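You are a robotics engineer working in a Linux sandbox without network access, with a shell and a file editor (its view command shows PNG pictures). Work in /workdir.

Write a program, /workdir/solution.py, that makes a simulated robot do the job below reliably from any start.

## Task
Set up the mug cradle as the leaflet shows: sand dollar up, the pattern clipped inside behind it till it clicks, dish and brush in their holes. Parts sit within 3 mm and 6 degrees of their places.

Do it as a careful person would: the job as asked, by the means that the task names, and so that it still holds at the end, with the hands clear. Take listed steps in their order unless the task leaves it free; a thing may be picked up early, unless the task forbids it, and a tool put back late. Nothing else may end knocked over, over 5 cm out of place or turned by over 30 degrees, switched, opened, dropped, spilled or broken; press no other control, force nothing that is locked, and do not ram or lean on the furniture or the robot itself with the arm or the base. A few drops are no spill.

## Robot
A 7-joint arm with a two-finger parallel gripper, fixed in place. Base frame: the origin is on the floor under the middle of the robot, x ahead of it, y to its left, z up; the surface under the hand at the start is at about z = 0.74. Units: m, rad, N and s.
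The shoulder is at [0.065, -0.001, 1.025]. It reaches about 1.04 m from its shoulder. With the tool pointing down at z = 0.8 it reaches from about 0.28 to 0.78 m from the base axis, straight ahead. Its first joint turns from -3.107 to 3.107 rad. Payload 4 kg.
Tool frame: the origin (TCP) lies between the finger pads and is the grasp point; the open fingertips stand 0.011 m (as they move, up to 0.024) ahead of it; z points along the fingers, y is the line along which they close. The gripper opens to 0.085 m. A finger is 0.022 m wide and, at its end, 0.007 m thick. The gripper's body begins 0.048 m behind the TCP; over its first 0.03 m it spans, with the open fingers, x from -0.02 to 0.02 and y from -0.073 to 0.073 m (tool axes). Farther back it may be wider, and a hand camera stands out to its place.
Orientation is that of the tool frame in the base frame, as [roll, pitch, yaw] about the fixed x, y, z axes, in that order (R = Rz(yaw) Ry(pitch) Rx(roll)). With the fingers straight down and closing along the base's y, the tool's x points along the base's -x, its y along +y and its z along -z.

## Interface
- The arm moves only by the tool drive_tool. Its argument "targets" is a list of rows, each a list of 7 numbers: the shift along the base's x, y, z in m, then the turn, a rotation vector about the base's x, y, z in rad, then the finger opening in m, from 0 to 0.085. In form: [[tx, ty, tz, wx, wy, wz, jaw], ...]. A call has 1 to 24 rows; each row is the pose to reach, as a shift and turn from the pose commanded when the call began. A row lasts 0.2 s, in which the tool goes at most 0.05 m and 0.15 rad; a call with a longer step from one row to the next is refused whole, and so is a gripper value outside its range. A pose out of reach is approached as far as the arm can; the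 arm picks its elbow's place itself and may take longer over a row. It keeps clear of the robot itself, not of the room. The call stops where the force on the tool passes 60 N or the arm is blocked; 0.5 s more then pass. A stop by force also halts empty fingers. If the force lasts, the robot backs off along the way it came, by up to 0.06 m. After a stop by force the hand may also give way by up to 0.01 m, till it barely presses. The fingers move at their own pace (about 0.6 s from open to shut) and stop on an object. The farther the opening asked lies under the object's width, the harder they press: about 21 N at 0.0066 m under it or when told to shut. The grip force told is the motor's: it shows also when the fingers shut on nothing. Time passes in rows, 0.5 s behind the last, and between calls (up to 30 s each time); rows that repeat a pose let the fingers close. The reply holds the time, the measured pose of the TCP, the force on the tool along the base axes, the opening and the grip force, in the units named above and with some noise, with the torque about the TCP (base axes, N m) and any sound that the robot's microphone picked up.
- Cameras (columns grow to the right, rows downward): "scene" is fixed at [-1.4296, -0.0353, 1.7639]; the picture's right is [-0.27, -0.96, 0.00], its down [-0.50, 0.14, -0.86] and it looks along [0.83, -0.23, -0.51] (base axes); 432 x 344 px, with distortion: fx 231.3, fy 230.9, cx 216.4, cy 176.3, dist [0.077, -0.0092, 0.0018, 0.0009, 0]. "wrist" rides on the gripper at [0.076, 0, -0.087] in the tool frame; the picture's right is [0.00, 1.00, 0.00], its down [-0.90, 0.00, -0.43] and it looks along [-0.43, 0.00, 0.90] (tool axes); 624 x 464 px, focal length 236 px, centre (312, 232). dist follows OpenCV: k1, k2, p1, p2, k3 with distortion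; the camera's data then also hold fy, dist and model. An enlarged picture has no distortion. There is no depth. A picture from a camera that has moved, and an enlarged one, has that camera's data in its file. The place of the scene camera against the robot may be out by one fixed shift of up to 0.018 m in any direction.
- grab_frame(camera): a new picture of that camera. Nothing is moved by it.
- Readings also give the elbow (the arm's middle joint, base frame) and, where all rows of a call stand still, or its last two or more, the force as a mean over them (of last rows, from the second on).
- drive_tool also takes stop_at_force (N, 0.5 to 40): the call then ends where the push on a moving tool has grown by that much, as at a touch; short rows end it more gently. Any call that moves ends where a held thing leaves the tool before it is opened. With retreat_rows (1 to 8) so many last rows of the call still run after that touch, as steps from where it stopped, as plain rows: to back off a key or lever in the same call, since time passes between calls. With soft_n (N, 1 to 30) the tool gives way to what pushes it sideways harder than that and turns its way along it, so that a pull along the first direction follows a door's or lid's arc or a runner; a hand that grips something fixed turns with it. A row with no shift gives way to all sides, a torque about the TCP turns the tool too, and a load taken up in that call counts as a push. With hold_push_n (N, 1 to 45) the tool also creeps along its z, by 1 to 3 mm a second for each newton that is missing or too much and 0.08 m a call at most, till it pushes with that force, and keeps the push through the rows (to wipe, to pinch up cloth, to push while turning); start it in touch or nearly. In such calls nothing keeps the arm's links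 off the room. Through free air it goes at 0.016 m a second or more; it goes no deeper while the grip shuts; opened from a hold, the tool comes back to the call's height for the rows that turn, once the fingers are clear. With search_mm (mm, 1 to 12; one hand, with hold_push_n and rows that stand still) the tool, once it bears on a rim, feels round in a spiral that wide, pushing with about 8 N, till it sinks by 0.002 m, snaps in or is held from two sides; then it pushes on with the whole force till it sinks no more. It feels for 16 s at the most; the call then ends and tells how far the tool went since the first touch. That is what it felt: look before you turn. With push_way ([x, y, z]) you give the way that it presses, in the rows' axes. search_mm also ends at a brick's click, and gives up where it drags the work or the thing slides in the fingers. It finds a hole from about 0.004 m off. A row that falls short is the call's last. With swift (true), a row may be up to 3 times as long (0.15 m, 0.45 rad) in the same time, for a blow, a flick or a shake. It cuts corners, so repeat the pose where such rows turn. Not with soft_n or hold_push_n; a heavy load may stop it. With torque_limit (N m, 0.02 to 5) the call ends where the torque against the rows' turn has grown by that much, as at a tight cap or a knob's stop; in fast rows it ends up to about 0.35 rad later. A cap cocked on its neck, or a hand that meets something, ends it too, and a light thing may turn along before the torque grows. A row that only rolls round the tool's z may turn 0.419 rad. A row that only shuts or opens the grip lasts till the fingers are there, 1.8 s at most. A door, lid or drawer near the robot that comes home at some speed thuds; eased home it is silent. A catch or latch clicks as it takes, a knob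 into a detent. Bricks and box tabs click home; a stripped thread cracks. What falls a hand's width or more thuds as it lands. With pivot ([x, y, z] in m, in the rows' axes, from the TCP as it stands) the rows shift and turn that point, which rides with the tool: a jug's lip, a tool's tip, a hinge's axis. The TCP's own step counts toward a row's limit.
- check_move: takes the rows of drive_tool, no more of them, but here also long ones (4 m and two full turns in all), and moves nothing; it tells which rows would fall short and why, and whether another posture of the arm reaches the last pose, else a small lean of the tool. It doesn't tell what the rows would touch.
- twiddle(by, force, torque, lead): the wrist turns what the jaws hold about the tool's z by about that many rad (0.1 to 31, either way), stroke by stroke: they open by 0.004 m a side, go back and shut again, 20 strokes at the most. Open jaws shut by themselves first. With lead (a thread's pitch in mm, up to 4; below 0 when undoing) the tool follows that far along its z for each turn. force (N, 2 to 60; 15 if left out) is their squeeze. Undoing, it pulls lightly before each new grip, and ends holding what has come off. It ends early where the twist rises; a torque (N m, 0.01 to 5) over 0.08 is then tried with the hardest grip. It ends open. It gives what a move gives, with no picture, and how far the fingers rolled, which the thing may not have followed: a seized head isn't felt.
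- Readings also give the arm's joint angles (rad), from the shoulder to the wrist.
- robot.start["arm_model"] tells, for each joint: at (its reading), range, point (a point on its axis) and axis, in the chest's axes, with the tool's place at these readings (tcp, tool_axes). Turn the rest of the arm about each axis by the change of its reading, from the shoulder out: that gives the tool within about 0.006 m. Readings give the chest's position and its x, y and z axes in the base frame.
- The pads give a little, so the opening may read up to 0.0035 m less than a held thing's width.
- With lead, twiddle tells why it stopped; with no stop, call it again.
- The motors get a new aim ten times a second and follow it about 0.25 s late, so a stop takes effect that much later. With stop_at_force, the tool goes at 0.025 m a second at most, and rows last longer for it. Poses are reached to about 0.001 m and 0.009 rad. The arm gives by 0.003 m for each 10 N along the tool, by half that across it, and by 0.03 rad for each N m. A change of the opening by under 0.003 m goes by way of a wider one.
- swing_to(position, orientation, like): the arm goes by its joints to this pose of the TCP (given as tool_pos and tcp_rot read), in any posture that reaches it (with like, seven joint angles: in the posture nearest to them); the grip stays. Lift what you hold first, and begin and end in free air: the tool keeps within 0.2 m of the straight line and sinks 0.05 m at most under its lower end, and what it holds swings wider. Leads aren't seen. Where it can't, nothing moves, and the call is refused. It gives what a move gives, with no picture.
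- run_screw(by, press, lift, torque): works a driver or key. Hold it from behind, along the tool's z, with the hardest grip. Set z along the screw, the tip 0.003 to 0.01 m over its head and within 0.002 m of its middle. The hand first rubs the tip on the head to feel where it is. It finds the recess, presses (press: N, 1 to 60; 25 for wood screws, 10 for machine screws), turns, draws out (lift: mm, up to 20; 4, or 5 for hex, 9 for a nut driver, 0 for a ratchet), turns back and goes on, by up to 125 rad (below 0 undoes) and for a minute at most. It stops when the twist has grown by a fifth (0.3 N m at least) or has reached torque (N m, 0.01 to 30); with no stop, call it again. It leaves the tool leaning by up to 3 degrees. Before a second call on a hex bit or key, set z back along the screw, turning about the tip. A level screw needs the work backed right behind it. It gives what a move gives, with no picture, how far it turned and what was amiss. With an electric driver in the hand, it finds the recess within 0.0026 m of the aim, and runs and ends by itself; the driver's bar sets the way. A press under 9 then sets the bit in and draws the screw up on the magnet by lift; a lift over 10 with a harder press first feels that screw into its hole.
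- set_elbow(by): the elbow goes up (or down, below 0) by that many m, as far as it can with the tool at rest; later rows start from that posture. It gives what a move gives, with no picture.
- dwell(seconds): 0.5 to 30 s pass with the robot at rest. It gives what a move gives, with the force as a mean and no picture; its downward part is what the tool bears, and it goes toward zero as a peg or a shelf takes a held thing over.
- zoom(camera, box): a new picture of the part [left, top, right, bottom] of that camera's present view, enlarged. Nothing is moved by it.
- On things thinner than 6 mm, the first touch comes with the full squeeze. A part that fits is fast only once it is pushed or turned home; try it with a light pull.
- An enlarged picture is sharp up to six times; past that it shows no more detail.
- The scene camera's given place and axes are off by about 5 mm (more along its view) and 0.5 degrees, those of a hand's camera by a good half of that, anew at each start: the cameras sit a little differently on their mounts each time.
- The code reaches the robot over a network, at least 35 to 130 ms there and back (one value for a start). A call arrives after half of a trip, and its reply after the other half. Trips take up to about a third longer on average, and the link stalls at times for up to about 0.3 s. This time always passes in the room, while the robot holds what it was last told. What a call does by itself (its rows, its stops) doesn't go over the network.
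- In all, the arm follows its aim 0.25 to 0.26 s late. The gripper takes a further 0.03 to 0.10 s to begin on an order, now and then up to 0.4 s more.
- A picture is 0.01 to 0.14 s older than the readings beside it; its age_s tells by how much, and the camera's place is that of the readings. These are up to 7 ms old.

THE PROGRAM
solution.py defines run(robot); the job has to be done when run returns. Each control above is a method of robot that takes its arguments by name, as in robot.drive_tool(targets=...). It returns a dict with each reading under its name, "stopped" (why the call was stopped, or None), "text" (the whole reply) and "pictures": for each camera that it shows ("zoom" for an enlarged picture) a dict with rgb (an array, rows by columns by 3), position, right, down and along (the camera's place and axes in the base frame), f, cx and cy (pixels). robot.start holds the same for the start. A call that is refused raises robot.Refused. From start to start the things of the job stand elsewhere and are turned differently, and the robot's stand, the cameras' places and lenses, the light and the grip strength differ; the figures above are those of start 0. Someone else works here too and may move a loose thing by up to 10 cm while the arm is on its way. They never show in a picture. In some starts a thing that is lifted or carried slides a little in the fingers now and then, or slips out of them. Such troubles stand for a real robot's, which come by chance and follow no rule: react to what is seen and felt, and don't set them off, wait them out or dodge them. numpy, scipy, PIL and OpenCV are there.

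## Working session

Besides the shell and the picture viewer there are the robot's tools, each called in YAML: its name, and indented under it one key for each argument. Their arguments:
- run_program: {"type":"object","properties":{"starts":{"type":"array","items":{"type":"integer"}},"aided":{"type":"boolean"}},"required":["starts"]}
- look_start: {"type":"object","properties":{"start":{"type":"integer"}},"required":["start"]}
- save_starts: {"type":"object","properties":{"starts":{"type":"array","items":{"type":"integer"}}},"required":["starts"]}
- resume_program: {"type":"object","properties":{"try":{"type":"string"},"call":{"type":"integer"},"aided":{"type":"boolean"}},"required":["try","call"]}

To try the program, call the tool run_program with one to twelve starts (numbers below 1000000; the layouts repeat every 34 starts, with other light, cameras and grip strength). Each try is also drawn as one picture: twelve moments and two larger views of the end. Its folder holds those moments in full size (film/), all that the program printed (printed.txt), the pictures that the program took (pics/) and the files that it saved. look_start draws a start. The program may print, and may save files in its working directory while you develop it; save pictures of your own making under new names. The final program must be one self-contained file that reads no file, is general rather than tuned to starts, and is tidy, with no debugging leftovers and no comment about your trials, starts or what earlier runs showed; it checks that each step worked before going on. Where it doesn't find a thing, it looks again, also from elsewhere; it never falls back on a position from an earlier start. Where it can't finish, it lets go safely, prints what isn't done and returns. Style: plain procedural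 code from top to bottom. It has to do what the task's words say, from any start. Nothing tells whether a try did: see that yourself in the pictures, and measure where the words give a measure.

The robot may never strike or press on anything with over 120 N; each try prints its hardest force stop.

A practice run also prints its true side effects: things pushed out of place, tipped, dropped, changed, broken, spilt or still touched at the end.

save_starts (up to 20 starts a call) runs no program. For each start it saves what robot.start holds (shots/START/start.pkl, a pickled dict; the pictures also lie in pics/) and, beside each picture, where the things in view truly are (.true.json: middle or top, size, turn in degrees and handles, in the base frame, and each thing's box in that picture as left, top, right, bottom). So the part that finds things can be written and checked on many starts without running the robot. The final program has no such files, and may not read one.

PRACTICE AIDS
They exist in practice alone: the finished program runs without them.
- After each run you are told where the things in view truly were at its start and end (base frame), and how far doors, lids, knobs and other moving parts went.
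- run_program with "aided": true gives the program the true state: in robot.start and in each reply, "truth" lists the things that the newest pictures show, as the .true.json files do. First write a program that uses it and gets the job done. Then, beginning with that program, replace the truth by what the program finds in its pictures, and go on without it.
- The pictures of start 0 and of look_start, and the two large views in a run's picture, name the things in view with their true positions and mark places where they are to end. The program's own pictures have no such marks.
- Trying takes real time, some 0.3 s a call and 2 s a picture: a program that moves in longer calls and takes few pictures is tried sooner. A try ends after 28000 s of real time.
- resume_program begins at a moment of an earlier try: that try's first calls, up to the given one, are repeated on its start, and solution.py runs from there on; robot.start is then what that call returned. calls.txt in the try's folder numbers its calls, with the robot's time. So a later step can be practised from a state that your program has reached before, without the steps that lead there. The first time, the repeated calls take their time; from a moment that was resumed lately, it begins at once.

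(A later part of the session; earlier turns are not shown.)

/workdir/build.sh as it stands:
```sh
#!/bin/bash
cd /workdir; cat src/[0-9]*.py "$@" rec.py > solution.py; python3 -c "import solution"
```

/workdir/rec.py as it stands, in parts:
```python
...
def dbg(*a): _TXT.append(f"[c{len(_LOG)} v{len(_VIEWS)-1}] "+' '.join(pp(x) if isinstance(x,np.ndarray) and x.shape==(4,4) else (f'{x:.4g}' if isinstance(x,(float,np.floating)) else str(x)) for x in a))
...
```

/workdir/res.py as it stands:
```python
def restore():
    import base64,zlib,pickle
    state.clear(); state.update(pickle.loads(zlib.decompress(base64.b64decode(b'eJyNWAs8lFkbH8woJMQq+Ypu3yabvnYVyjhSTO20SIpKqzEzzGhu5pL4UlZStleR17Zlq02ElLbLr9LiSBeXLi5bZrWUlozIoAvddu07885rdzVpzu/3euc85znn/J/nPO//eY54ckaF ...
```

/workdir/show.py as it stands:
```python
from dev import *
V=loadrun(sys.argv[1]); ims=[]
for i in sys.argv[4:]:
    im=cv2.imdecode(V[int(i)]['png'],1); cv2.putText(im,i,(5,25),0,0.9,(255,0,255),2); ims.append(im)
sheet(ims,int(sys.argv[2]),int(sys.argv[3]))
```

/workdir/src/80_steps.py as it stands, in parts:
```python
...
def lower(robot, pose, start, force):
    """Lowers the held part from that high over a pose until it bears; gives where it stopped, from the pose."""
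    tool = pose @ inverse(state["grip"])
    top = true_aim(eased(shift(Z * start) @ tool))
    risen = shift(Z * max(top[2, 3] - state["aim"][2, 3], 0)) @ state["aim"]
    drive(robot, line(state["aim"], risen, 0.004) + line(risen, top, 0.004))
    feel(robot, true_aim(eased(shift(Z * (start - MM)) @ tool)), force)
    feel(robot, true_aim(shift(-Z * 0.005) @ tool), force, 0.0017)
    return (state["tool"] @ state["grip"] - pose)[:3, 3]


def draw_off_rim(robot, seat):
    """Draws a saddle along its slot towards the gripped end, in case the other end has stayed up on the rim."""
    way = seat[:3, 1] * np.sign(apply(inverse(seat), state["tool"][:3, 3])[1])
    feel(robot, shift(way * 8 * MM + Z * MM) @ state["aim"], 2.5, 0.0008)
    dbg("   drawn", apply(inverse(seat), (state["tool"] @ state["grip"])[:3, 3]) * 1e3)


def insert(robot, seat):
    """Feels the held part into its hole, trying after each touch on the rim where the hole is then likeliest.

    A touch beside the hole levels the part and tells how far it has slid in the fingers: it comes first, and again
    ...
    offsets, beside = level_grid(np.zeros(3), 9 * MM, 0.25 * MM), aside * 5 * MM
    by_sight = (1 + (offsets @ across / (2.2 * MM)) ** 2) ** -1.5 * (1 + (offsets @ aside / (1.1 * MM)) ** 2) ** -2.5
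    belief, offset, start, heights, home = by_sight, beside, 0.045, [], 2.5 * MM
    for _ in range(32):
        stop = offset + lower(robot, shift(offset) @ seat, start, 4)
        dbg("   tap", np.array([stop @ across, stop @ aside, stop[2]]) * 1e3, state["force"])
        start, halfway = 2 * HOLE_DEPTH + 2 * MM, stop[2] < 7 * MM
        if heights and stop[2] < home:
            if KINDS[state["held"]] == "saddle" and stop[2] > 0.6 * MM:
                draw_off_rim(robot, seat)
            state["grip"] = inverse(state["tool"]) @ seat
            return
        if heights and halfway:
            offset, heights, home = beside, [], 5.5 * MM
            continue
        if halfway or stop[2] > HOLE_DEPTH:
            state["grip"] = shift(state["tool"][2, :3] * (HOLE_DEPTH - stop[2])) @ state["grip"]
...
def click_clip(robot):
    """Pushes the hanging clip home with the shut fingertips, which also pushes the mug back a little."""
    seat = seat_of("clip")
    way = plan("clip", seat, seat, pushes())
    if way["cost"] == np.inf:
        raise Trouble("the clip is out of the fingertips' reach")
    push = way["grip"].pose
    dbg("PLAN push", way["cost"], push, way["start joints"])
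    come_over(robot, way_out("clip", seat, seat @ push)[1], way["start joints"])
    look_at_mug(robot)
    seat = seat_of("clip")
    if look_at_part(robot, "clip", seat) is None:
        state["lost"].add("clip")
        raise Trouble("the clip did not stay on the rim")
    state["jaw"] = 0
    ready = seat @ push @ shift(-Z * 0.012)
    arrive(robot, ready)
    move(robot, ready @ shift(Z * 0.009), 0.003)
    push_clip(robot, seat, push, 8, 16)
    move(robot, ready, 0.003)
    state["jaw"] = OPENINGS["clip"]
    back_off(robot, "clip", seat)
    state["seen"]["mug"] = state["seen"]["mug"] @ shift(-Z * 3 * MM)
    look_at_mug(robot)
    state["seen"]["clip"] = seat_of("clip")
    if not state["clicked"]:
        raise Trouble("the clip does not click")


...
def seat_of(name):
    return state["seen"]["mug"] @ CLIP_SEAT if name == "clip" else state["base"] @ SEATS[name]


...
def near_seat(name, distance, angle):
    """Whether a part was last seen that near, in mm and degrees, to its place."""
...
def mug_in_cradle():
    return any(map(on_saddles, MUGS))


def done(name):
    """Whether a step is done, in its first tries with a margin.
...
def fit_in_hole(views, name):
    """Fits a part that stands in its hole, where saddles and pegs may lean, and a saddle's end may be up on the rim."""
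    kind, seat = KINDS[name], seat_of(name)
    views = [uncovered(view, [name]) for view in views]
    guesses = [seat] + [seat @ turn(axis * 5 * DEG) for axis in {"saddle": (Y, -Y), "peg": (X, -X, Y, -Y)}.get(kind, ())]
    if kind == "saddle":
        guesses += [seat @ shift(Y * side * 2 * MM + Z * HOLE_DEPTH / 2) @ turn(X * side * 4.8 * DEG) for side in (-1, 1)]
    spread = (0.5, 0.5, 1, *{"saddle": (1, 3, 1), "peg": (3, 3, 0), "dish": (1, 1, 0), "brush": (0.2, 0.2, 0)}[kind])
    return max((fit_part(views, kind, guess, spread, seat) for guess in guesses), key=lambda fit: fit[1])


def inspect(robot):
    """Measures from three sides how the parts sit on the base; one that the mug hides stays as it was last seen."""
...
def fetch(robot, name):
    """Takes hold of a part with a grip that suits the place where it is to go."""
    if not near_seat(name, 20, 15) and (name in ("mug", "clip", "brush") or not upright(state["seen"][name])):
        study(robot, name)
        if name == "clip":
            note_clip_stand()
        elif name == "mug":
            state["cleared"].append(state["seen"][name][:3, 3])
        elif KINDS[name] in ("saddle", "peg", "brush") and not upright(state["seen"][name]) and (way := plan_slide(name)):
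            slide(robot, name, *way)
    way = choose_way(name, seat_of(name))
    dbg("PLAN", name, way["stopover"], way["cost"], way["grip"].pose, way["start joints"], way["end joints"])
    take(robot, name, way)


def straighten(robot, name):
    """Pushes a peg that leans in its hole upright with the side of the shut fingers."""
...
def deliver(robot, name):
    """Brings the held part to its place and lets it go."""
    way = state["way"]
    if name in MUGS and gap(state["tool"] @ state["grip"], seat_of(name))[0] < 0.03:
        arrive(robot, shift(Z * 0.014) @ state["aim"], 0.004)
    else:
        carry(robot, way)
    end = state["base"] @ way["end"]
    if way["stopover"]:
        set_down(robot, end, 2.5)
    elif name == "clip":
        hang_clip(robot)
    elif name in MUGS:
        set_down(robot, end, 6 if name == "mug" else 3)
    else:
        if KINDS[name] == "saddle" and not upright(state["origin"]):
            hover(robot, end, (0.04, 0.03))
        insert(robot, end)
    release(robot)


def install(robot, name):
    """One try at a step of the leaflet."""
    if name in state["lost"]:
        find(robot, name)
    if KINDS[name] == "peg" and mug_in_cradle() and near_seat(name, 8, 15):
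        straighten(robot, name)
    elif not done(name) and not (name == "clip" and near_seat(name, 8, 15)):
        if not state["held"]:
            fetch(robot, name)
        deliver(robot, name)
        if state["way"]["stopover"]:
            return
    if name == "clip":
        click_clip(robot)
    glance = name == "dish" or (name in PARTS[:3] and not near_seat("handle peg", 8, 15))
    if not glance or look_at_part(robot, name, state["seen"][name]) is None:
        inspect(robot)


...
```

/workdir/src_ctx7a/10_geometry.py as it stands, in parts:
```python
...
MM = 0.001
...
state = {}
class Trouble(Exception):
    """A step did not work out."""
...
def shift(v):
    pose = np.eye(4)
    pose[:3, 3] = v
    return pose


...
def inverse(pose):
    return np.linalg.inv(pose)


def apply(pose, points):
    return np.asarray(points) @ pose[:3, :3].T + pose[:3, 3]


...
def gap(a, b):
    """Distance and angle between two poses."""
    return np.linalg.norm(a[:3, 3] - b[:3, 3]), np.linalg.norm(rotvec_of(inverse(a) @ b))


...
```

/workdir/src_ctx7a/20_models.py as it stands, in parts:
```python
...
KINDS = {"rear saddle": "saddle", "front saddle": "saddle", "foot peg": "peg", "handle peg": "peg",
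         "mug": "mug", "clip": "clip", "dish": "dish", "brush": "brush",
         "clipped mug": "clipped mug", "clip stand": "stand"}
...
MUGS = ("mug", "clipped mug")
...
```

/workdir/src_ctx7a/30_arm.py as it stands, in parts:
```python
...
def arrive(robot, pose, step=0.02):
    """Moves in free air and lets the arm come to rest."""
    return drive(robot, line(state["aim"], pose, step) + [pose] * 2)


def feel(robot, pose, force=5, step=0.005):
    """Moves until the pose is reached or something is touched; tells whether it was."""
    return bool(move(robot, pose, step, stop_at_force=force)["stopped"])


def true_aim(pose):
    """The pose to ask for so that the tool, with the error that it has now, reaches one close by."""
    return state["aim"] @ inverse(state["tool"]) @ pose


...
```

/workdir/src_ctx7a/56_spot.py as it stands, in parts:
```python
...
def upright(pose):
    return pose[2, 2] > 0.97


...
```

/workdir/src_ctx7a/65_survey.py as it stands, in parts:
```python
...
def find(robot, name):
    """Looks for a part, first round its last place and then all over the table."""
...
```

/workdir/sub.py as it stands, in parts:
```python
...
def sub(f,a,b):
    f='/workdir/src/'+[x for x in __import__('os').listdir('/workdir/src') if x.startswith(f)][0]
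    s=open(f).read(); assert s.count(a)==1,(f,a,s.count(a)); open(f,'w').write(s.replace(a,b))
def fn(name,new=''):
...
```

```bash
cd /workdir; cat src/20_models.py; cat dev.py | head -60; python3 show.py 047_start138 3 500 50 59 64 78 81 91
```

```text
# ---------------------------------------------------------------- the kit

KINDS = {"rear saddle": "saddle", "front saddle": "saddle", "foot peg": "peg", "handle peg": "peg",
         "mug": "mug", "clip": "clip", "dish": "dish", "brush": "brush",
         "clipped mug": "clipped mug", "clip stand": "stand"}
PARTS = list(KINDS)[:8]
MUGS = ("mug", "clipped mug")
RODS = ("peg", "brush")

# The cradle's frame lies in the middle of the base's top face; the mug's mouth faces +x.
BASE_HALF = np.array([134.6, 104.6]) * MM
BASE_THICK = 20 * MM
BOARD_THICK = 18 * MM
STAND_HEIGHT = 98.3 * MM
WOOD = np.array([213, 165, 112])
HOLE_DEPTH = 10 * MM
SLOT_HALF = np.array([6.7, 60.6]) * MM
HOLES = {name: np.array([x, y, 0]) * MM for name, x, y in (
    ("rear saddle", -52, -12), ("front saddle", -0.1, -12), ("foot peg", -92, -12),
    ("handle peg", -17.6, 77.5), ("dish", 87.8, -49.9), ("brush", 97.8, 60))}
BORES = {"peg": 8.6 * MM, "dish": 25.7 * MM, "brush": 6.8 * MM}

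# The mug's frame lies in its foot, with x to the handle and y to the sand dollar.
RIM_RADIUS = 54.4 * MM
MUG_HEIGHT = 94.3 * MM
TAPER = 5 * DEG
HANDLE = np.array([[x, 0, z] for x, z in ((57, 80), (65, 83), (75, 84), (84, 78), (90, 67), (89.5, 55),
                                          (85, 44), (77, 35), (67, 29), (55, 25))]) * MM
# Half outlines of the sand dollar and the pattern card: the way round the wall, and the depth under the rim.
EMBLEM = np.array([(0, 58), (7, 55.3), (14, 50), (20, 42.5), (21.2, 38), (20.5, 29), (17.5, 22), (14, 16.5)]) * MM
CARD = np.array([(0, 61.5), (26.5, 61.5), (29.4, 3.6), (9, 3.6)]) * MM

# The clip's frame lies under its block, with y to the card's hollow side; this is its place on the mug.
CLIP_SEAT = shift([0, RIM_RADIUS, MUG_HEIGHT]) @ turn(Z * np.pi)
# It goes on a little high and tipped, so that its card guides the rim in between its legs.
CLIP_ENTRY = shift(-Y * 2.2 * MM) @ turn(X * 3 * DEG)
SEATS = {name: shift(middle - Z * HOLE_DEPTH) for name, middle in HOLES.items()}
SEATS["mug"] = SEATS["clipped mug"] = frame(np.array([-83.4, -12, 72.3]) * MM, [np.cos(7 * DEG), 0, np.sin(7 * DEG)], Y)

# Each shape is a list of convex pieces, with z up as the part stands on its board.
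HORN = np.array([[x, y, z] for x in (-5.9, 5.9)
                 for y, z in ((0, 0), (59.7, 0), (59.7, 66.5), (52.1, 66.5), (0, 14.3))]) * MM
BLOCK = np.vstack([(np.array([6, 5.4, 7]) + 2 * unit(box((0, 1), (0, 1), (0, 1))[1:])) * corner + Z * 9
                   for corner in box((-1, 1), (-1, 1), (-1, 1))]) * MM
LOOP = np.vstack([HANDLE + Y * 5 * MM, HANDLE - Y * 5 * MM])
SHAPES = {
    "saddle": [HORN, HORN * [1, -1, 1]],
    "peg": [lathe([(6.3, 0), (7.9, 1.6), (7.9, 81), (6.3, 82.6)])],
    "mug": [lathe([(30, 0), (44, 9), (49.5, 22), (56, 94.3)]), LOOP],
    "clip": [BLOCK, box((-7.5, 7.5), (-5.5, -3.3), (1, -9.3)) * MM],
    "dish": [lathe([(25, 0), (25, 24)])],
    "brush": [lathe([(6, 0), (6, 85), (5.5, 102)]), lathe([(4, 124), (4.7, 133), (3.6, 142), (0.6, 150)])],
    "stand": [box((-12, 12), (-2, 2), (0, -80)) * MM],
}
SHAPES["clipped mug"] = SHAPES["mug"] + [apply(CLIP_SEAT, BLOCK)]
# These pieces take up room but are not of the part's colour.
TRIMS = {"clip": [np.vstack([box((-28, 28), (11, 16), (-4, -62)), box((-8, 8), (3,), (-4, -62))]) * MM],
         "brush": [lathe([(5.4, 102), (4.4, 124)])]}
WIDTHS = {"saddle": 0.012, "peg": 0.016, "mug": 0.006, "clip": 0.016, "clipped mug": 0.016, "dish": 0.05, "brush": 0.012}
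OPENINGS = {"saddle": 0.036, "peg": 0.045, "mug": 0.025, "clip": 0.04, "clipped mug": 0.04, "dish": 0.072, "brush": 0.045}
# How many turns about its z leave a part looking the same.
SYMMETRY = {"saddle": 2, "peg": 18, "mug": 1, "clip": 1, "clipped mug": 1, "dish": 18, "brush": 18}
# How a loose part may rest: the height of its frame over the table, and its tilt about x.
RESTS = {kind: [shift(Z * height * MM) @ turn(X * tilt * DEG) for height, tilt in rests] for kind, rests in {
    "saddle": [(6, 0), (18, 0)], "peg": [(6, 0), (18, 0)], "brush": [(6, 0), (18, 0)], "mug": [(18, 0), (0, 0)],
    "dish": [(18, 0), (10, 0), (0, 0)], "clip": [(97.9, -6.3), (79.8, -1), (61.4, 2)],
    "clipped mug": [(18, 0), (0, 0)]}.items()}
# How a part is set down to be gripped anew, and where the base has room for that.
STOPOVERS = {kind: shift(Z * height * MM) @ turn(X * 90 * DEG) @ shift(-Z * middle * MM)
             for kind, height, middle in (("saddle", 59.7, 33), ("peg", 7.9, 41), ("brush", 6, 75), ("dish", 25, 12))}
FREE_PLACES = np.array([(52, 25, 0), (-95, 62, 0), (45, -62, 0)]) * MM
# A peg, or the brush's handle, turned end for end.
REVERSED = {kind: shift(Z * length * MM) @ turn(X * np.pi) for kind, length in (("peg", 82.6), ("brush", 102))}


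def body(kind):
    return SHAPES[kind] + TRIMS.get(kind, [])


def middle_of(kind):
    points = np.vstack(SHAPES[kind])
    return (points.min(0) + points.max(0)) / 2


def depth_outside(pieces, points):
    """How far points lie outside a shape; below zero inside it."""
    planes = [ConvexHull(piece).equations for piece in pieces]
    return np.min([(points @ p[:, :3].T + p[:, 3]).max(1) for p in planes], 0)


def lattice(pieces, spacing, margin):
    """Evenly spaced points through the box round a shape."""
    low, high = np.vstack(pieces).min(0) - margin, np.vstack(pieces).max(0) + margin
    return box(*[np.linspace(a, b, int((b - a) / spacing) + 2) for a, b in zip(low, high)])


@cache
def surface_points(kind):
    """Points spread over a part, and closely along a saddle's notch, to keep the arm clear of it."""
    points = lattice(body(kind), 9 * MM, 0)
    notch = [np.linspace(horn[k + 4], horn[k + 3], 20) for horn in SHAPES["saddle"] for k in (0, 5)]
    return np.vstack([points[abs(depth_outside(body(kind), points) + 2 * MM) < 2.5 * MM]] + notch * (kind == "saddle")
                     + [piece[::3] if len(piece) > 30 else piece for piece in body(kind)])


def wall_edges(half, radius):
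    """Points round a figure on a wall with that radius at the rim, directions out of it, and the wall's normals."""
    length = np.r_[0, np.cumsum(np.linalg.norm(np.diff(half, axis=0), axis=1))]
    half = np.column_stack([np.interp(np.arange(0.7 * MM, length[-1], 1.5 * MM), length, column) for column in half.T])
    way, depth = np.vstack([half[::-1] * [-1, 1], half]).T
    radius = radius - depth * TAPER
    facing = heading(np.pi / 2 - way / radius)
    points = facing * radius[:, None] + Z * (MUG_HEIGHT - depth[:, None])
    return points, unit(np.cross(facing, np.gradient(points, axis=0))), facing


import glob,pickle,types,time,sys,os
import numpy as np
np.set_printoptions(precision=2,suppress=True,linewidth=200)
for f in sorted(glob.glob('/workdir/src/[0-9]*.py')): exec(compile(open(f).read(),f,'exec'))
from truth import truth
def start(s):
    d=pickle.load(open(f'/workdir/shots/{s}/start.pkl','rb')); begin(types.SimpleNamespace(start=d)); return d
def sheet(ims,cols,w=None,f='/workdir/pics/a.png'):
    ims=[np.clip(i,0,255).astype('u1') for i in ims]
    ims=[np.dstack([i]*3) if i.ndim==2 else i for i in ims]
    if w: ims=[cv2.resize(i,(w,int(i.shape[0]*w/i.shape[1])),interpolation=cv2.INTER_AREA) for i in ims]
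    h=max(i.shape[0] for i in ims); w=max(i.shape[1] for i in ims)
    W=np.zeros((h*-(-len(ims)//cols),w*cols,3),'u1')
    for k,i in enumerate(ims): W[h*(k//cols):h*(k//cols)+i.shape[0],w*(k%cols):w*(k%cols)+i.shape[1]]=i
    cv2.imwrite(f,W[...,::-1])
def pp(T): return f"{np.round(T[:3,3]*1000,1)} {np.round(Rotation.from_matrix(T[:3,:3]).as_euler('xyz',degrees=True),1)}"
NAMES={'saddle':'notched saddle','peg':'red peg','dish':'paint dish','brush':'chubby blue brush','clip':'pattern clip','mug':'frosted glass mug'}
def tpose(kind,x):
    T=shift([*x['centre'][:2],x['foot_top_z'][0]])@turn(Z*x['yaw']*DEG)
    if kind=='clip': T=T@shift([0,-0.002,0.063])
    if kind=='mug': T=T@shift([0.0205,0,0])@turn(Z*np.pi)
    return T
def loadrun(D):
    if not os.path.isdir(D): D=sorted(glob.glob(f'/workdir/runs/{D}*'))[0]
    return pickle.load(open(D+'/views.pkl','rb'))
def getview(V,i,setstate=True):
    r=V[i]
    if setstate: state.update(pickle.loads(r['state']))
    v=make_view({**r['pic'],'rgb':cv2.imdecode(r['png'],1)},r['tool'],r['opening']); v['truth']=r['truth']; v['id']=i; return v
def draw(v,kind,pose,col=(0,255,0),im=None):
    im=v['rgb'].copy() if im is None else im
    for p in outline(v,SHAPES[kind],pose)[1]: cv2.circle(im,(int(p[0]*8),int(p[1]*8)),4,col,-1,shift=3)
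    return im
def calrun(s):
    V=loadrun(f'016_start{s}'); vs=[getview(V,i) for i in range(14)]
    B,a=fit_base([vs[i] for i in (1,4,5,7,8)],state['base'],(14,10,7,4,2,1.5),True); state['base']=B
    wood=apply(B,box(np.linspace(-0.12,0.12,20),np.linspace(-0.09,0.09,20),(0,)))
    state['gain']=(np.array([213,165,112])/np.median(sample(vs[1]['rgb'],project(vs[1],wood)[None])[0],0)).astype(np.float32)
    return vs
def dbg(*a): print('   ',' '.join(pp(x) if isinstance(x,np.ndarray) and x.shape==(4,4) else (f'{x:.3g}' if isinstance(x,(float,np.floating)) else str(x)) for x in a))
def crop(v,kind,P,size=(800,600),extra=None):
    px=outline(v,SHAPES[kind],P)[1][::3]
    if kind=='clip': px=np.vstack([px]+[project(v,apply(P@inverse(CLIP_SEAT),wall_edges(f,0.0514)[0])) for f in (CARD,EMBLEM)])
    if kind in MUGS: px=np.vstack([project(v,apply(P,q)) for q in (ring(RIM_RADIUS,MUG_HEIGHT,90),wall_edges(EMBLEM,0.056)[0],HANDLE)])
    c=(px.min(0)+px.max(0))/2; sc=min(np.array(size)/np.ptp(px,axis=0))*0.85; lo=c-np.array(size)/2/sc
    im=cv2.warpAffine(v['rgb']*(0.7+0.3*v['free'][...,None]),np.array([[sc,0,-sc*lo[0]],[0,sc,-sc*lo[1]]]),size)
    for q in (px-lo)*sc: cv2.circle(im,(int(q[0]*8),int(q[1]*8)),14,(0,255,0),-1,shift=3)
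    return im
```

View /workdir/pics/a.png

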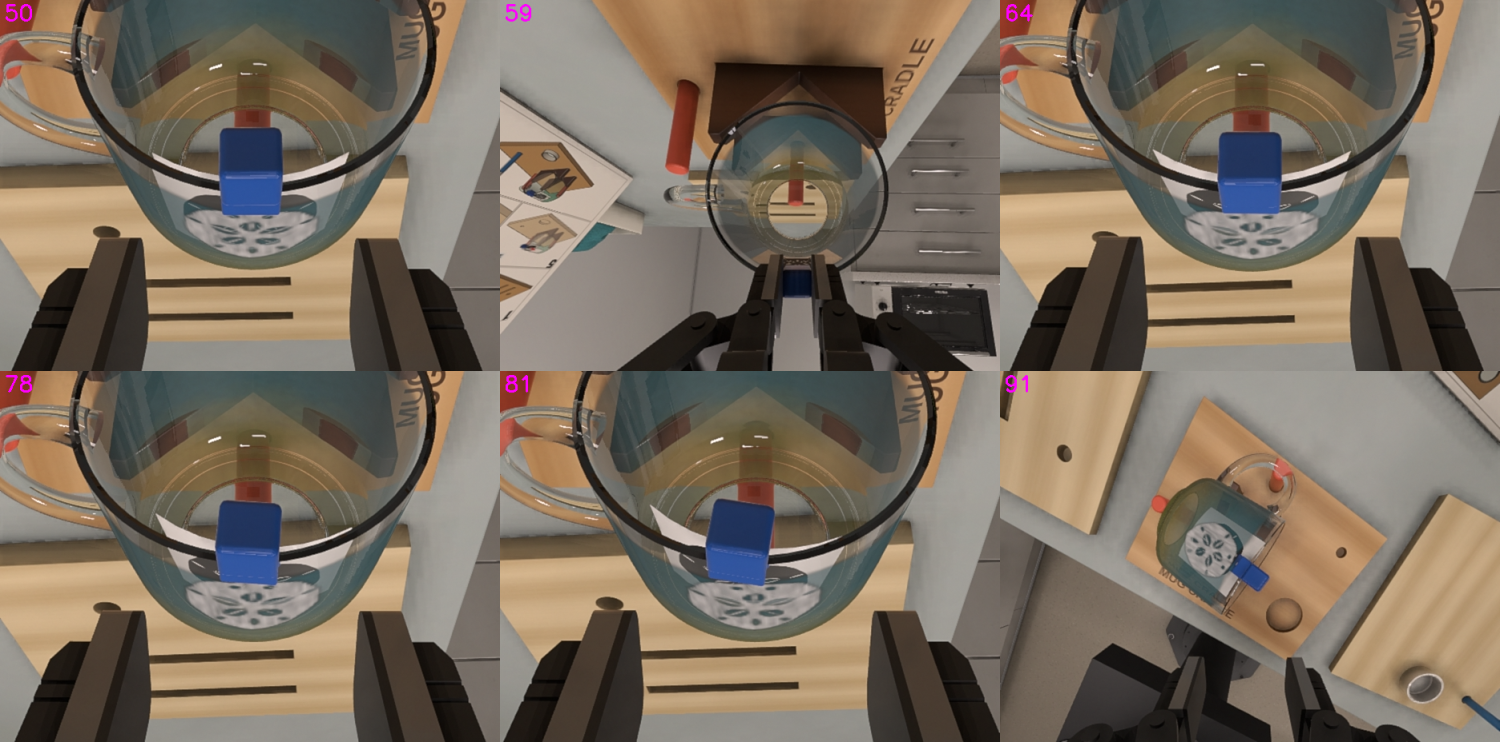

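```bash
cd /workdir; for r in 026_start12 028_start12 039_start6 043_start106; do echo == $r; grep "PLAN clipped" runs/$r/dbg.txt | cut -c1-90; grep -B3 "heard: pop" runs/$r/log.txt | sed -e 's/q\[[^]]*\]//' -e 's/stopped in.*asked//' | cut -c1-250; done; echo; grep -h "PLAN clipped" runs/0[34]*/dbg.txt | sed -e 's/.*False [0-9.]* //' | cut -c1-42 | sort | uniq -c
```

```text
== 026_start12
[c182 v51] PLAN clipped mug 2.455 [  0.   69.5 116. ] [180.  68.  90.] [ 1.04  0.26 -0.   
178 drive 4  t299.7 p[0.3135, 0.4162, 0.9286] F[-3.4, -5.4, 17.6] M[-0.13, 0.09, 0.02] o0.0002 g16.2   ['mean force: [-3.78, -4.86, 17.88]'] install/click_clip/push_clip/drive
179 drive 4  t301.1 p[0.3142, 0.4172, 0.9287] F[-5.9, -6.3, 20.5] M[-0.17, 0.11, 0.02] o0.0002 g16.6   ['mean force: [-4.66, -6.7, 20.23]'] install/click_clip/push_clip/drive
180 drive 4  t302.4 p[0.3147, 0.418, 0.9287] F[-5.9, -7.5, 23.7] M[-0.18, 0.17, 0.0] o0.0002 g16.0   ['mean force: [-6.44, -7.86, 24.11]', 'heard: snap'] install/click_clip/push_clip/drive
181 drive 11  t305.2 p[0.3073, 0.406, 0.9425] F[0.0, 0.7, -0.6] M[-0.01, 0.01, 0.01] o0.0002 g20.3   ['heard: pop'] install/click_clip/move/drive
== 028_start12
57 zoom 0 {'camera': 'wrist', 'box': [127, 0, 580, 337]}  run/take/look_at_part/snap
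58 drive 1  t376.6 p[0.3066, 0.4074, 0.9165] F[0.3, -0.4, -0.1] M[-0.02, -0.01, 0.01] o0.04 g0.0    run/take/move/drive
59 drive 2  t377.7 p[0.3068, 0.4073, 0.9165] F[0.3, -0.2, 0.0] M[-0.03, 0.02, -0.02] o0.016 g25.8   ['mean force: [0.24, -0.15, -0.17]'] run/take/set_jaw/drive
60 drive 22  t382.7 p[0.3092, 0.411, 0.9159] F[0.0, -1.3, 2.3] M[-0.04, -0.03, -0.01] o0.016 g25.7   ['heard: pop'] run/run/shunt_mug/drive
== 039_start6
[c186 v54] PLAN clipped mug False 1.276 [  0.   61.4 122.2] [-180.  -40.  -90.] [ 0.41  0.
[c235 v68] PLAN clipped mug False 1.275 [  0.   61.4 122.2] [-180.  -40.  -90.] [ 0.4   0.
200 zoom 0 {'camera': 'wrist', 'box': [19, 26, 508, 390]}  set_down/hover/look_in_hand/snap
201 drive 1  t335.6 p[0.3997, 0.3859, 0.9167] F[0.4, 0.4, -2.6] M[-0.18, -0.16, -0.02] o0.0159 g36.7    set_down/lower/move/drive
202 drive 1 {'stop_at_force': 6} t336.4 p[0.4013, 0.3864, 0.916] F[0.1, 0.4, -3.2] M[-0.14, -0.15, 0.01] o0.0159 g36.2    lower/feel/move/drive
203 drive 8 {'stop_at_force': 6} t338.7 p[0.401, 0.3847, 0.9074] F[1.2, -0.8, -1.2] M[0.0, -0.03, 0.01] o0.0159 g36.8  ; the commanded pose now lies on the row's line, as far along as the tool got"] lower/feel/move/drive
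== 043_start106
[c186 v53] PLAN clipped mug False 1.844 [  0.   59.9 123.1] [-180.  -30.  -90.] [1.41 0.45
162 drive 4  t500.0 p[0.3089, 0.5519, 0.9262] F[-2.5, -4.8, 14.9] M[-0.05, -0.03, -0.03] o0.0002 g23.5   ['mean force: [-2.25, -5.29, 14.62]'] install/click_clip/push_clip/drive
163 drive 4  t501.4 p[0.3096, 0.5531, 0.9262] F[-3.5, -6.5, 17.3] M[-0.04, 0.01, -0.04] o0.0002 g22.9   ['mean force: [-4.31, -7.16, 17.57]'] install/click_clip/push_clip/drive
164 drive 4  t502.8 p[0.3101, 0.5541, 0.9263] F[-4.2, -7.9, 20.8] M[-0.05, -0.03, -0.01] o0.0002 g22.8   ['mean force: [-4.66, -7.89, 20.57]', 'heard: snap'] install/click_clip/push_clip/drive
165 drive 8  t505.0 p[0.3094, 0.5491, 0.9279] F[-0.6, -0.3, 0.2] M[-0.02, -0.01, 0.0] o0.0002 g26.6   ['heard: pop'] click_clip/push_clip/move/drive

     11 [  0.   59.9 123.1] [-180.  -30.  -90.] [ 
      6 [  0.   59.9 123.1] [-180.  -30.  -90.] [-
      2 [  0.   59.9 123.1] [-180.  -30.  -90.] [1
     12 [  0.   61.4 122.2] [-180.  -40.  -90.] [ 
      1 [  0.   61.4 122.2] [-180.  -40.  -90.] [-
      3 [  0.   65.7 120.6] [-180.  -50.  -90.] [ 
      2 [  0.   66.7 118.3] [-180.  -60.  -90.] [ 
      4 [  0.   66.7 118.3] [180.  60.  90.] [ 0.9
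      1 [  0.   66.7 118.3] [180.  60.  90.] [ 1.1
      1 [  0.   68.1 117.2] [-180.  -64.  -90.] [ 
      1 [  0.   68.1 117.2] [180.  64.  90.] [ 0.9
      3 [  0.   68.1 117.2] [180.  64.  90.] [ 1.3
      5 [  0.   69.5 116. ] [-180.  -68.  -90.] [1
      1 [  0.   69.5 116. ] [180.  68.  90.] [ 1.0
      1 [  0.   69.5 116. ] [180.  68.  90.] [ 1.1
      3 [  0.   70.8 114.7] [-180.  -72.  -90.] [0
      2 [  0.   72.  113.3] [-180.  -76.  -90.] [ 
      3 [  0.   72.  113.3] [-180.  -76.  -90.] [0
      2 [  0.   72.  113.3] [180.  76.  90.] [ 1.0
      1 [c185 v54] PLAN clipped mug 1.784 [  0.   
      1 [c193 v55] PLAN clipped mug 2.506 [  0.   
```

```bash
cd /workdir; sed -n '37,50p' runs/047_start139/log.txt | sed -e 's/q\[[^]]*\]//' -e 's/: the force.*asked//' | cut -c1-200; grep -l drawn runs/047*/dbg.txt; grep -B9 drawn runs/047_start134/dbg.txt;  grep draw_off runs/047_start134/log.txt | cut -c1-220; python3 show.py 047_start139 3 500 15 16 17
```

```text
37 drive 8  t77.5 p[0.2887, 0.4165, 0.8406] F[0.7, 0.4, -0.7] M[0.01, -0.03, -0.02] o0.0122 g21.2    deliver/insert/lower/drive
38 drive 1 {'stop_at_force': 4} t78.3 p[0.2876, 0.4159, 0.8387] F[-0.4, 0.0, -0.5] M[-0.01, 0.05, -0.02] o0.0122 g20.7    lower/feel/move/drive
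39 drive 24 {'stop_at_force': 4} t83.5 p[0.2882, 0.415, 0.805] F[-0.2, 0.8, 0.9] M[0.01, 0.04, 0.04] o0.0122 g20.1  stopped in row 23; the commanded pose now lies on the row's line, as far along as th
40 drive 6  t85.2 p[0.2852, 0.4196, 0.8161] F[-0.2, 0.5, -0.5] M[-0.01, 0.01, 0.03] o0.0122 g21.1    deliver/insert/lower/drive
41 drive 1 {'stop_at_force': 4} t86.0 p[0.2855, 0.4206, 0.8171] F[-0.3, 0.1, 0.5] M[-0.01, -0.01, 0.01] o0.0122 g20.7    lower/feel/move/drive
42 drive 16 {'stop_at_force': 4} t88.8 p[0.2845, 0.4198, 0.8021] F[0.4, -0.1, -0.2] M[0.02, -0.01, -0.01] o0.0122 g21.0  stopped in row 11; the commanded pose now lies on the row's line, as far along 
43 drive 5  t90.3 p[0.2868, 0.4204, 0.8181] F[-0.2, -0.6, -1.2] M[0.02, 0.04, 0.0] o0.0122 g21.0    deliver/insert/lower/drive
44 drive 1 {'stop_at_force': 4} t91.1 p[0.2854, 0.4211, 0.8166] F[0.4, -0.4, -0.3] M[0.0, 0.03, -0.02] o0.0122 g21.0    lower/feel/move/drive
45 drive 16 {'stop_at_force': 4} t94.5 p[0.2865, 0.4211, 0.7967] F[0.0, 0.1, 1.2] M[0.01, 0.02, 0.0] o0.0122 g20.9  stopped in row 14; the commanded pose now lies on the row's line, as far along as th
46 drive 11 {'stop_at_force': 2.5} t96.0 p[0.2855, 0.4205, 0.7966] F[0.1, 0.3, 0.0] M[0.01, -0.03, 0.03] o0.0122 g20.6  stopped in row 5; the commanded pose now lies on the row's line, as far along as
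47 drive 2  t97.2 p[0.2855, 0.4208, 0.7956] F[1.1, 0.0, -0.9] M[0.02, 0.0, -0.01] o0.032 g0.0   ['mean force: [-0.05, -0.01, -0.1]'] deliver/release/set_jaw/drive
48 drive 9  t99.6 p[0.2852, 0.4209, 0.8686] F[-0.3, 0.1, -0.8] M[0.01, 0.0, 0.0] o0.032 g0.0   ['mean force: [-0.06, -0.27, 0.48]'] deliver/release/back_off/drive
49 zoom 0 {'camera': 'wrist', 'box': [119, 0, 499, 282]}  attempt/install/look_at_part/snap
50 drive 24  t105.8 p[0.2222, 0.6473, 0.9265] F[0.1, 0.4, -0.1] M[0.0, 0.01, 0.02] o0.036 g0.0    take/come_over/travel/drive
runs/047_start134/dbg.txt
runs/047_start139/dbg.txt
[c51 v18] track base True [ 0.6  0.4 -0. ] [ 0.  -0.  -0.1] 0.9109
[c54 v18]    tap [0.74 4.92 9.87] [-1.   0.1  1.1]
[c57 v18]    tap [-0.51 -0.31  8.72] [ 0.5 -0.3  0.3]
[c60 v18]    tap [ 0.04 -0.04  7.96] [-0.6  0.3  0.9]
[c63 v18]    tap [ 1.24 -0.29  8.67] [-0.1  0.9 -0.4]
[c66 v18]    tap [-2.02 -1.13 10.07] [ 0.  -0.1 -0.3]
[c69 v18]    tap [-2.01  0.39  8.88] [-0.3  0.1 -0.3]
[c72 v18]    tap [1.38 0.27 8.6 ] [ 0.1  2.3 -1.6]
[c75 v18]    tap [ 1.14 -0.1   0.67] [1.3 2.5 0.8]
[c76 v18]    drawn [-0.1  -2.22  0.72]
76 drive 11 {'stop_at_force': 2.5} t141.5 p[0.3232, 0.4222, 0.7956] F[0.6, 0.2, 0.5] M[0.02, -0.01, -0.02] o0.0121 g31.6 q[ 1.   1.1  0.1  1.  -0.2  1.6 -0.1] stopped in row 3: the force on the tool changed by as much as
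```

View /workdir/pics/a.png

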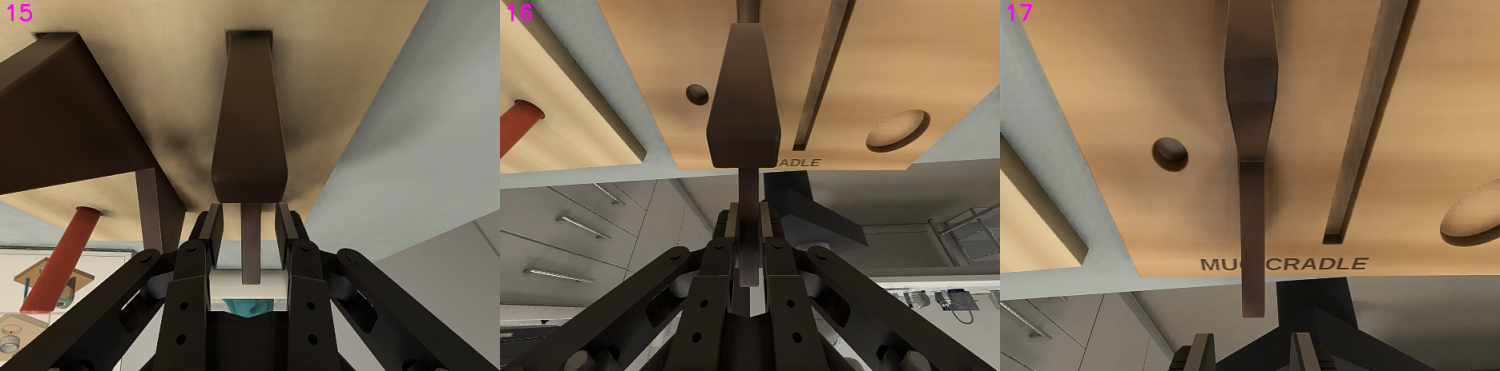

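```bash
cd /workdir; cat > e.py <<'EOF'
from sub import *
fn('draw_off_rim','''
def draw_off_rim(robot, seat):
    """Draws a saddle along its slot towards the gripped end, in case the other end has stayed up on the rim."""
    way = seat[:3, 1] * np.sign(apply(inverse(seat), state["tool"][:3, 3])[1])
    arrive(robot, shift(Z * 3 * MM) @ state["aim"])
    feel(robot, shift(way * 9 * MM) @ state["aim"], 2.5, 0.0008)
    dbg("   drawn", apply(inverse(seat), (state["tool"] @ state["grip"])[:3, 3]) * 1e3)
    feel(robot, shift(-Z * 9 * MM) @ state["aim"], 4, 0.0017)
    dbg("   drawn", apply(inverse(seat), (state["tool"] @ state["grip"])[:3, 3]) * 1e3)
''')
sub('80','''== "saddle" and stop[2] > 0.6 * MM:''','''== "saddle" and stop[2] > MM:''')
sub('80','''    feel(robot, true_aim(shift(-Z * 0.005) @ tool), force, 0.0017)''','''    feel(robot, true_aim(shift(-Z * 0.005) @ tool), force, 0.0007 if state["held"] == "clipped mug" else 0.0017)''')
sub('80','''    if kind == "saddle":
        guesses +=''','''    if kind == "saddle" and not mug_in_cradle():
        guesses +=''')
sub('80','''        state["lost"].add("clip")
        raise Trouble("the clip did not stay on the rim")''','''        find(robot, "clip")
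        raise Trouble("the clip does not hang straight on the rim")''')
sub('80','''    if not state["clicked"]:
        raise Trouble("the clip does not click")''','''    if not state["clicked"]:
        find(robot, "clip")
        raise Trouble("the clip does not click")''')
sub('80','''    if not near_seat(name, 20, 15) and (name in ("mug", "clip", "brush") or not upright(state["seen"][name])):''',
'''    if name == "clip" or not near_seat(name, 20, 15) and (name in ("mug", "brush") or not upright(state["seen"][name])):''')
sub('80','''    if name in MUGS and gap(state["tool"] @ state["grip"], seat_of(name))[0] < 0.03:
        arrive(robot, shift(Z * 0.014) @ state["aim"], 0.004)
''','''    if name in (*MUGS, "clip") and gap(state["tool"] @ state["grip"], seat_of(name))[0] < 0.03:
        arrive(robot, shift((seat_of(name)[:3, 2] if name == "clip" else Z) * 0.014) @ state["aim"], 0.004)
''')
fn('install','''
def install(robot, name):
    """One try at a step of the leaflet; a clip that hangs on the rim but is not fast is hung anew every other time."""
    if name in state["lost"]:
        find(robot, name)
    hung = name == "clip" and not state["held"] and near_seat(name, 4, 3) and state["tries"][name] % 2 == 0
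    if KINDS[name] == "peg" and mug_in_cradle() and near_seat(name, 8, 15):
        straighten(robot, name)
    elif not done(name) and not hung:
        if not state["held"]:
            fetch(robot, name)
        deliver(robot, name)
        if state["way"]["stopover"]:
            return
    if name == "clip":
        click_clip(robot)
    inspect(robot)
''')
EOF
python3 e.py; cat mkres.py; cat x.py; grep -E "inspect handle|TROUBLE" runs/047_start140/dbg.txt; cat src/56_spot.py
```

```text
# mkres.py RUN VIEW : writes res.py with that view's state; prints the call to resume at
from dev import *
import base64,zlib
r=loadrun(sys.argv[1])[int(sys.argv[2])]
open('/workdir/res.py','w').write(f'''
def restore():
    import base64,zlib,pickle
    state.clear(); state.update(pickle.loads(zlib.decompress(base64.b64decode({base64.b64encode(zlib.compress(r['state']))!r}))))
''')
print('call',r['call'])

def survey(robot):
    keep={k:state[k] for k in ('tool','joints','opening','force','aim','misses','cleared','boards')}
    restore(); state.update(keep); state['jaw']=0.03
[c103 v26] inspect handle peg [-0.2  0.1 -0.3] [ 0.1 -0.1 -0. ] 0.9935
[c136 v38] inspect handle peg [ 0.2  0.1 -1.7] [ 2.  -0.6  0. ] 0.7118
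[c186 v54] inspect handle peg [-0.1  0.3 -1.5] [ 2.9 -0.7  0. ] 0.7143
[c186 v54] TROUBLE the handle peg is out of the fingertips' reach
[c186 v54] TROUBLE the handle peg is out of the fingertips' reach
[c235 v66] inspect handle peg [0.  0.1 1.5] [ 0.6 -0.5 -0. ] 0.7
# ---------------------------------------------------------------- finding loose parts

@cache
def marks(kind):
    """Points that should show a part's look, and points near it that should not."""
    if kind in ("mug", "dish"):
        radius, height = (RIM_RADIUS, MUG_HEIGHT) if kind == "mug" else (23.5 * MM, 24 * MM)
        return ring(radius, height, 48), ring(radius + 8 * MM, height, 48)
    points = np.random.default_rng(0).permutation(lattice(SHAPES[kind], 3 * MM, 10 * MM))
    depth = depth_outside(SHAPES[kind], points)
    return points[depth < -MM][:60], points[(depth > 4 * MM) & (depth < 10 * MM)][:90]


def evidence(view, kind, ground):
    """How much each point of a level grid looks like the part."""
    pixels = project(view, ground)
    rgb = sample(view["rgb"], pixels)
    disc = cv2.getStructuringElement(cv2.MORPH_ELLIPSE, (5, 5))
    if kind == "mug":
        like = ramp(cv2.morphologyEx(np.log(rgb.mean(2) + 20), cv2.MORPH_BLACKHAT, disc), 0.03, 0.25)
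    elif kind == "dish":
        like = ramp(cv2.morphologyEx(np.log(rgb[..., 2] + 20), cv2.MORPH_TOPHAT, disc), 0.02, 0.15)
    else:
        like = likeness(kind, rgb)
    return np.where(sample(view["free"], pixels) > 0.99, like, np.float32(0.3))


def spot(views, kind, rest, middle, half):
    """The place near middle where a part, resting in the given way, suits all views best, with its score."""
    cell, layer = 2 * MM, 5 * MM
    inside, outside = (apply(rest, points) for points in marks(kind))
    points, centre = np.vstack([inside, outside]), inside.mean(0)
    weights = np.r_[np.full(len(inside), 1 / len(inside)), np.full(len(outside), -1 / len(outside))]
    border = int(np.linalg.norm((points - centre)[:, :2], axis=1).max() / cell) + 2
    ground = level_grid(np.r_[middle[:2], state["table"] + centre[2]], half + border * cell, cell)
    levels = np.round((points[:, 2] - centre[2]) / layer).astype(int)
    volume = {k: np.sort([evidence(view, kind, ground + Z * k * layer) for view in views], 0)[:-1].mean(0) for k in set(levels)}
    size, best = len(ground) - 2 * border, (-np.inf, None)
    turns = 360 if abs(rest[2, 2]) < 0.7 else 180 if kind == "saddle" else 1
    for degrees in range(0, turns, 5):
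        spin = turn(Z * degrees * DEG) @ shift(-centre)
        cells = np.round(apply(spin, points)[:, :2] / cell).astype(int) + border
        score = sum(w * volume[k][y:y + size, x:x + size] for w, k, (x, y) in zip(weights, levels, cells))
        _, top, _, (column, row) = cv2.minMaxLoc(score)
        if top > best[0]:
            best = (top, shift(ground[row + border, column + border]) @ spin @ rest)
    return best


def spot_fallen(views, kind, middle, half):
    """Poses near middle, however tilted, in which a part suits all views best."""
    random = np.random.default_rng(0)
    inside, outside = marks(kind)
    points, centre = np.vstack([inside, outside]), inside.mean(0)
    weights = np.r_[np.full(len(inside), 1 / len(inside)), np.full(len(outside), -0.7 / len(outside))]
    images = [np.where(view["free"] > 0.99, likeness(kind, view["rgb"]), np.float32(0.3)) for view in views]

    def looks(spots):
        return np.array([sample(image, project(view, spots)) for view, image in zip(views, images)])

    def score(places, turns):
        spots = places[:, None] + (points - centre) @ turns.transpose(0, 2, 1)
        each = looks(spots) @ weights
        sunk = np.maximum(state["table"] - spots[:, :len(inside), 2].min(1), 0)
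        return (each.mean(0) + each.min(0)) / 2 - 20 * sunk

    ground = level_grid(np.r_[middle[:2], state["table"]], half, 4 * MM)
    space = np.vstack([ground + Z * height * MM for height in range(5, 100, 6)])
    seeds = space.reshape(-1, 3)[np.argsort(-looks(space).sum(0).ravel() - 0.3 * random.random(space.size // 3))[:1500]]
    places, turns = np.repeat(seeds, 6, 0), Rotation.random(6 * len(seeds), random).as_matrix()
    keep = np.argsort(-score(places, turns))[:200]
    places, turns = places[keep], turns[keep]
    scores = score(places, turns)
    for stride in np.geomspace(8 * MM, 0.5 * MM, 160):
        new_places = places + random.normal(0, stride, places.shape)
        new_turns = Rotation.from_rotvec(random.normal(0, 40 * stride, places.shape)).as_matrix() @ turns
        new_scores = score(new_places, new_turns)
        better = new_scores > scores
        places[better], turns[better], scores[better] = new_places[better], new_turns[better], new_scores[better]
    found = []
    for k in np.argsort(-scores):
        pose = frame(places[k], turns[k, :, 2], turns[k, :, 0]) @ shift(-centre)
        if len(found) < 4 and all(gap(pose, other)[0] > 0.015 for other in found):
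            found.append(pose)
    return found


def face_handle(views, pose):
    """Turns a standing mug's pose to its handle, which shows beside the mug as a narrow band with two edges."""
    angles, score = np.arange(720) * 0.5 * DEG, 0
    arch = np.column_stack([np.interp(np.arange(0.5, 8.5, 0.2), np.arange(len(HANDLE)), column) for column in HANDLE.T])
    spine = arch[:, 0, None] * heading(angles)[:, None] + arch[:, 2, None] * Z
    for view in views:
        across = unit(np.cross(np.gradient(spine, axis=1), towards_camera(view, pose, spine))) * MM
        free, shown, edges = view["free"] * (1 - silhouette(view, SHAPES["mug"][:1], pose)), True, 1
        for side in (-1, 1):
            pixels = [project(view, apply(pose, spine + across * side * out)) for out in (4.5, 7, 10)]
            edge, near, far = (np.log(sample(view["rgb"], track) + 20) for track in pixels)
            shown &= sample(free, pixels[2]) > 0.99
            edges *= np.clip(np.linalg.norm(edge - near, axis=2) - 1.2 * np.linalg.norm(far - near, axis=2), 0, 0.17)
        mean = np.sum(np.sqrt(edges) * shown, 1) / (shown.sum(1) + 8)
        score += np.sqrt(gaussian_filter1d(mean, 1.5, mode="wrap") + 0.003)
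    return pose @ turn(Z * angles[np.argmax(score)])


def refine(views, kind, pose):
    """Fits a part that was spotted; the clip is tried facing every way."""
    if kind == "mug":
        pose, share = fit_part(views, kind, pose, (5, 5, 0.5, 0.2, 0.2, 0))
        return face_handle(views, pose), share
    if kind == "clip":
        block = shift(apply(pose, Z * 9 * MM))
        guesses = [block @ turn(Z * degrees * DEG) @ inverse(block) @ pose for degrees in range(0, 360, 15)]
        pose, _ = max((fit_part(views, kind, guess, (3, 3, 1, 2, 1, 10)) for guess in guesses), key=lambda fit: fit[1])
        return fit_part(views, kind, pose, (3, 3, 1, 3, 1, 8), reaches=(14, 14, 8, 8, 4, 2.5))
    spin = 5 * (kind == "saddle")
    (pose, share), leaning = (fit_part(views, kind, pose, (5, 5, 5, lean, lean, spin)) for lean in (0, 5))
    if leaning[1] > share + 0.12:
        return leaning
    levels = [BASE_THICK, BASE_THICK - HOLE_DEPTH] if over_base(pose) else [0] + [rest[2, 3] for rest in RESTS[kind]]
    rise = min((state["table"] + level - pose[2, 3] for level in levels), key=abs)
    if abs(rise) < 3 * MM:
        pose = fit_part(views, kind, shift(Z * rise) @ pose, (3, 3, 0, 0, 0, spin))[0]
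    return pose, share


def upright(pose):
    return pose[2, 2] > 0.97


def fallen_fits(views, name, middle, half):
    """Fits of a part that may lie any way; a rod gets a level x axis."""
    kind, fits = KINDS[name], []
    guesses = [state["seen"][name]] + spot_fallen(views, kind, middle, half)
    for guess in guesses + [guess @ REVERSED[kind] for guess in guesses if kind == "brush"]:
        pose, share = fit_part(views, kind, guess, (5, 5, 5, 8, 8, 8))
        if kind in RODS:
            pose = frame(pose[:3, 3], pose[:3, 2], np.cross(Z, pose[:3, 2]))
        if share > 0.55 and apply(pose, np.vstack(SHAPES[kind]))[:, 2].min() > state["table"] - 4 * MM:
            fits.append((pose @ REVERSED[kind] if kind == "peg" and pose[2, 2] < 0 else pose, share - 0.1))
    return fits


def seated_fits(views, name):
    """Fits of the mug or the clip in the cradle, where it may have slid or rolled."""
    axis = seat_of("mug")
    guesses = [axis @ shift(Z * ahead * MM) @ turn(Z * roll * DEG) @ inverse(axis) @ seat_of(name)
               for ahead in (0, 8, 16) for roll in (0, -12, 12, -30, 30)]
    fits = [fit_part(views, KINDS[name], guess, (2, 2, 5, 3, 3, 8)) for guess in guesses]
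    return [fit for fit in fits if fit[1] > 0.5]


def detect(views, name, middle, half):
    """Looks for a part near middle; notes its pose and tells whether it was found."""
    kind, fits = KINDS[name], []
    views = [uncovered(view, [other for other in KINDS if other == name or KINDS[other] != kind]) for view in views]
    spots = sorted((spot(views, kind, rest, middle, half) for rest in RESTS[kind]), key=lambda found: -found[0])
    for score, guess in spots[:2]:
        if score > 0.25:
            pose, share = refine(views, kind, guess)
            fits += [(pose, share + score - spots[0][0])] * bool(share > 0.45)
    if name in state["seen"] and kind in ("saddle", "peg", "brush"):
        fits += fallen_fits([uncovered(view, [name]) for view in views], name, middle, half)
    if name in state["seen"] and kind in (*MUGS, "clip"):
        fits += seated_fits(views, name)
    for pose, share in sorted(fits, key=lambda f: -f[1])[:1]:
        dbg("detect", name, pose, share)
    if fits:
        state["seen"][name] = max(fits, key=lambda fit: fit[1])[0]
        state["lost"].discard(name)
    return bool(fits)
```

```bash
cd /workdir; python3 mkres.py 047_start138 79; cat > x.py <<'EOF'

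def survey(robot):
    keep={k:state[k] for k in ('tool','joints','opening','force','aim','misses','cleared','boards')}
    restore(); state.update(keep); state['jaw']=0.03; state['tries']['clip']=1
    find(robot,'clip')
EOF
./build.sh res.py x.py
```

```text
call 278
```

resume_program:
  try: "047_start138"
  call: 278
  aided: true

```text
start 138: the program ran to its end; ended at 631 s after 97 calls; force stops 0; side effects: cradle pattern is still touched; picture: runs/048_start138/film.png
truly, at the start (base frame, m): cradle base middle [0.443, 0.082, 0.75], turned -93.0 degrees; notched saddle middle [0.478, 0.469, 0.779], turned -89.0 degrees; red peg middle [0.421, 0.332, 0.787], turned -89.0 degrees; notched saddle middle [0.479, 0.409, 0.779], turned -89.0 degrees; red peg middle [0.541, 0.335, 0.787], turned -89.0 degrees; frosted glass mug middle [0.504, -0.169, 0.805], turned -64.0 degrees; paint dish middle [0.407, -0.229, 0.77], turned -84.0 degrees; chubby blue brush middle [0.422, -0.318, 0.821], turned -84.0 degrees; pattern clip middle [0.612, -0.282, 0.816], turned -84.0 degrees; cradle parts board middle [0.48, 0.399, 0.749], turned -89.0 degrees
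truly, at the end (base frame, m): cradle base middle [0.443, 0.082, 0.75], turned -93.0 degrees; notched saddle middle [0.431, 0.083, 0.783], turned 87.0 degrees; red peg middle [0.521, 0.091, 0.792], turned -81.0 degrees; frosted glass mug middle [0.453, 0.103, 0.837], turned 177.0 degrees; paint dish middle [0.407, -0.229, 0.77], turned -84.0 degrees; chubby blue brush middle [0.422, -0.318, 0.821], turned -84.0 degrees; pattern clip middle [0.431, 0.085, 0.889], turned 176.0 degrees; mug board middle [0.497, -0.219, 0.789], turned -84.0 degrees; leaflet middle [0.805, 0.089, 0.873], turned -95.0 degrees; cradle parts board middle [0.48, 0.399, 0.749], turned -89.0 degrees
Trouble: the mug is not where it was.
CRASH ~~~~~~^^^^^^
  File "solution.py", line 1765, in seat_of
    return state["seen"]["mug"] @ CLIP_SEAT if name == "clip" else state["base"] @ SEATS[name]
           ~~~~~~~~~~~~~^^^^^^^
KeyError: 'mug'
```

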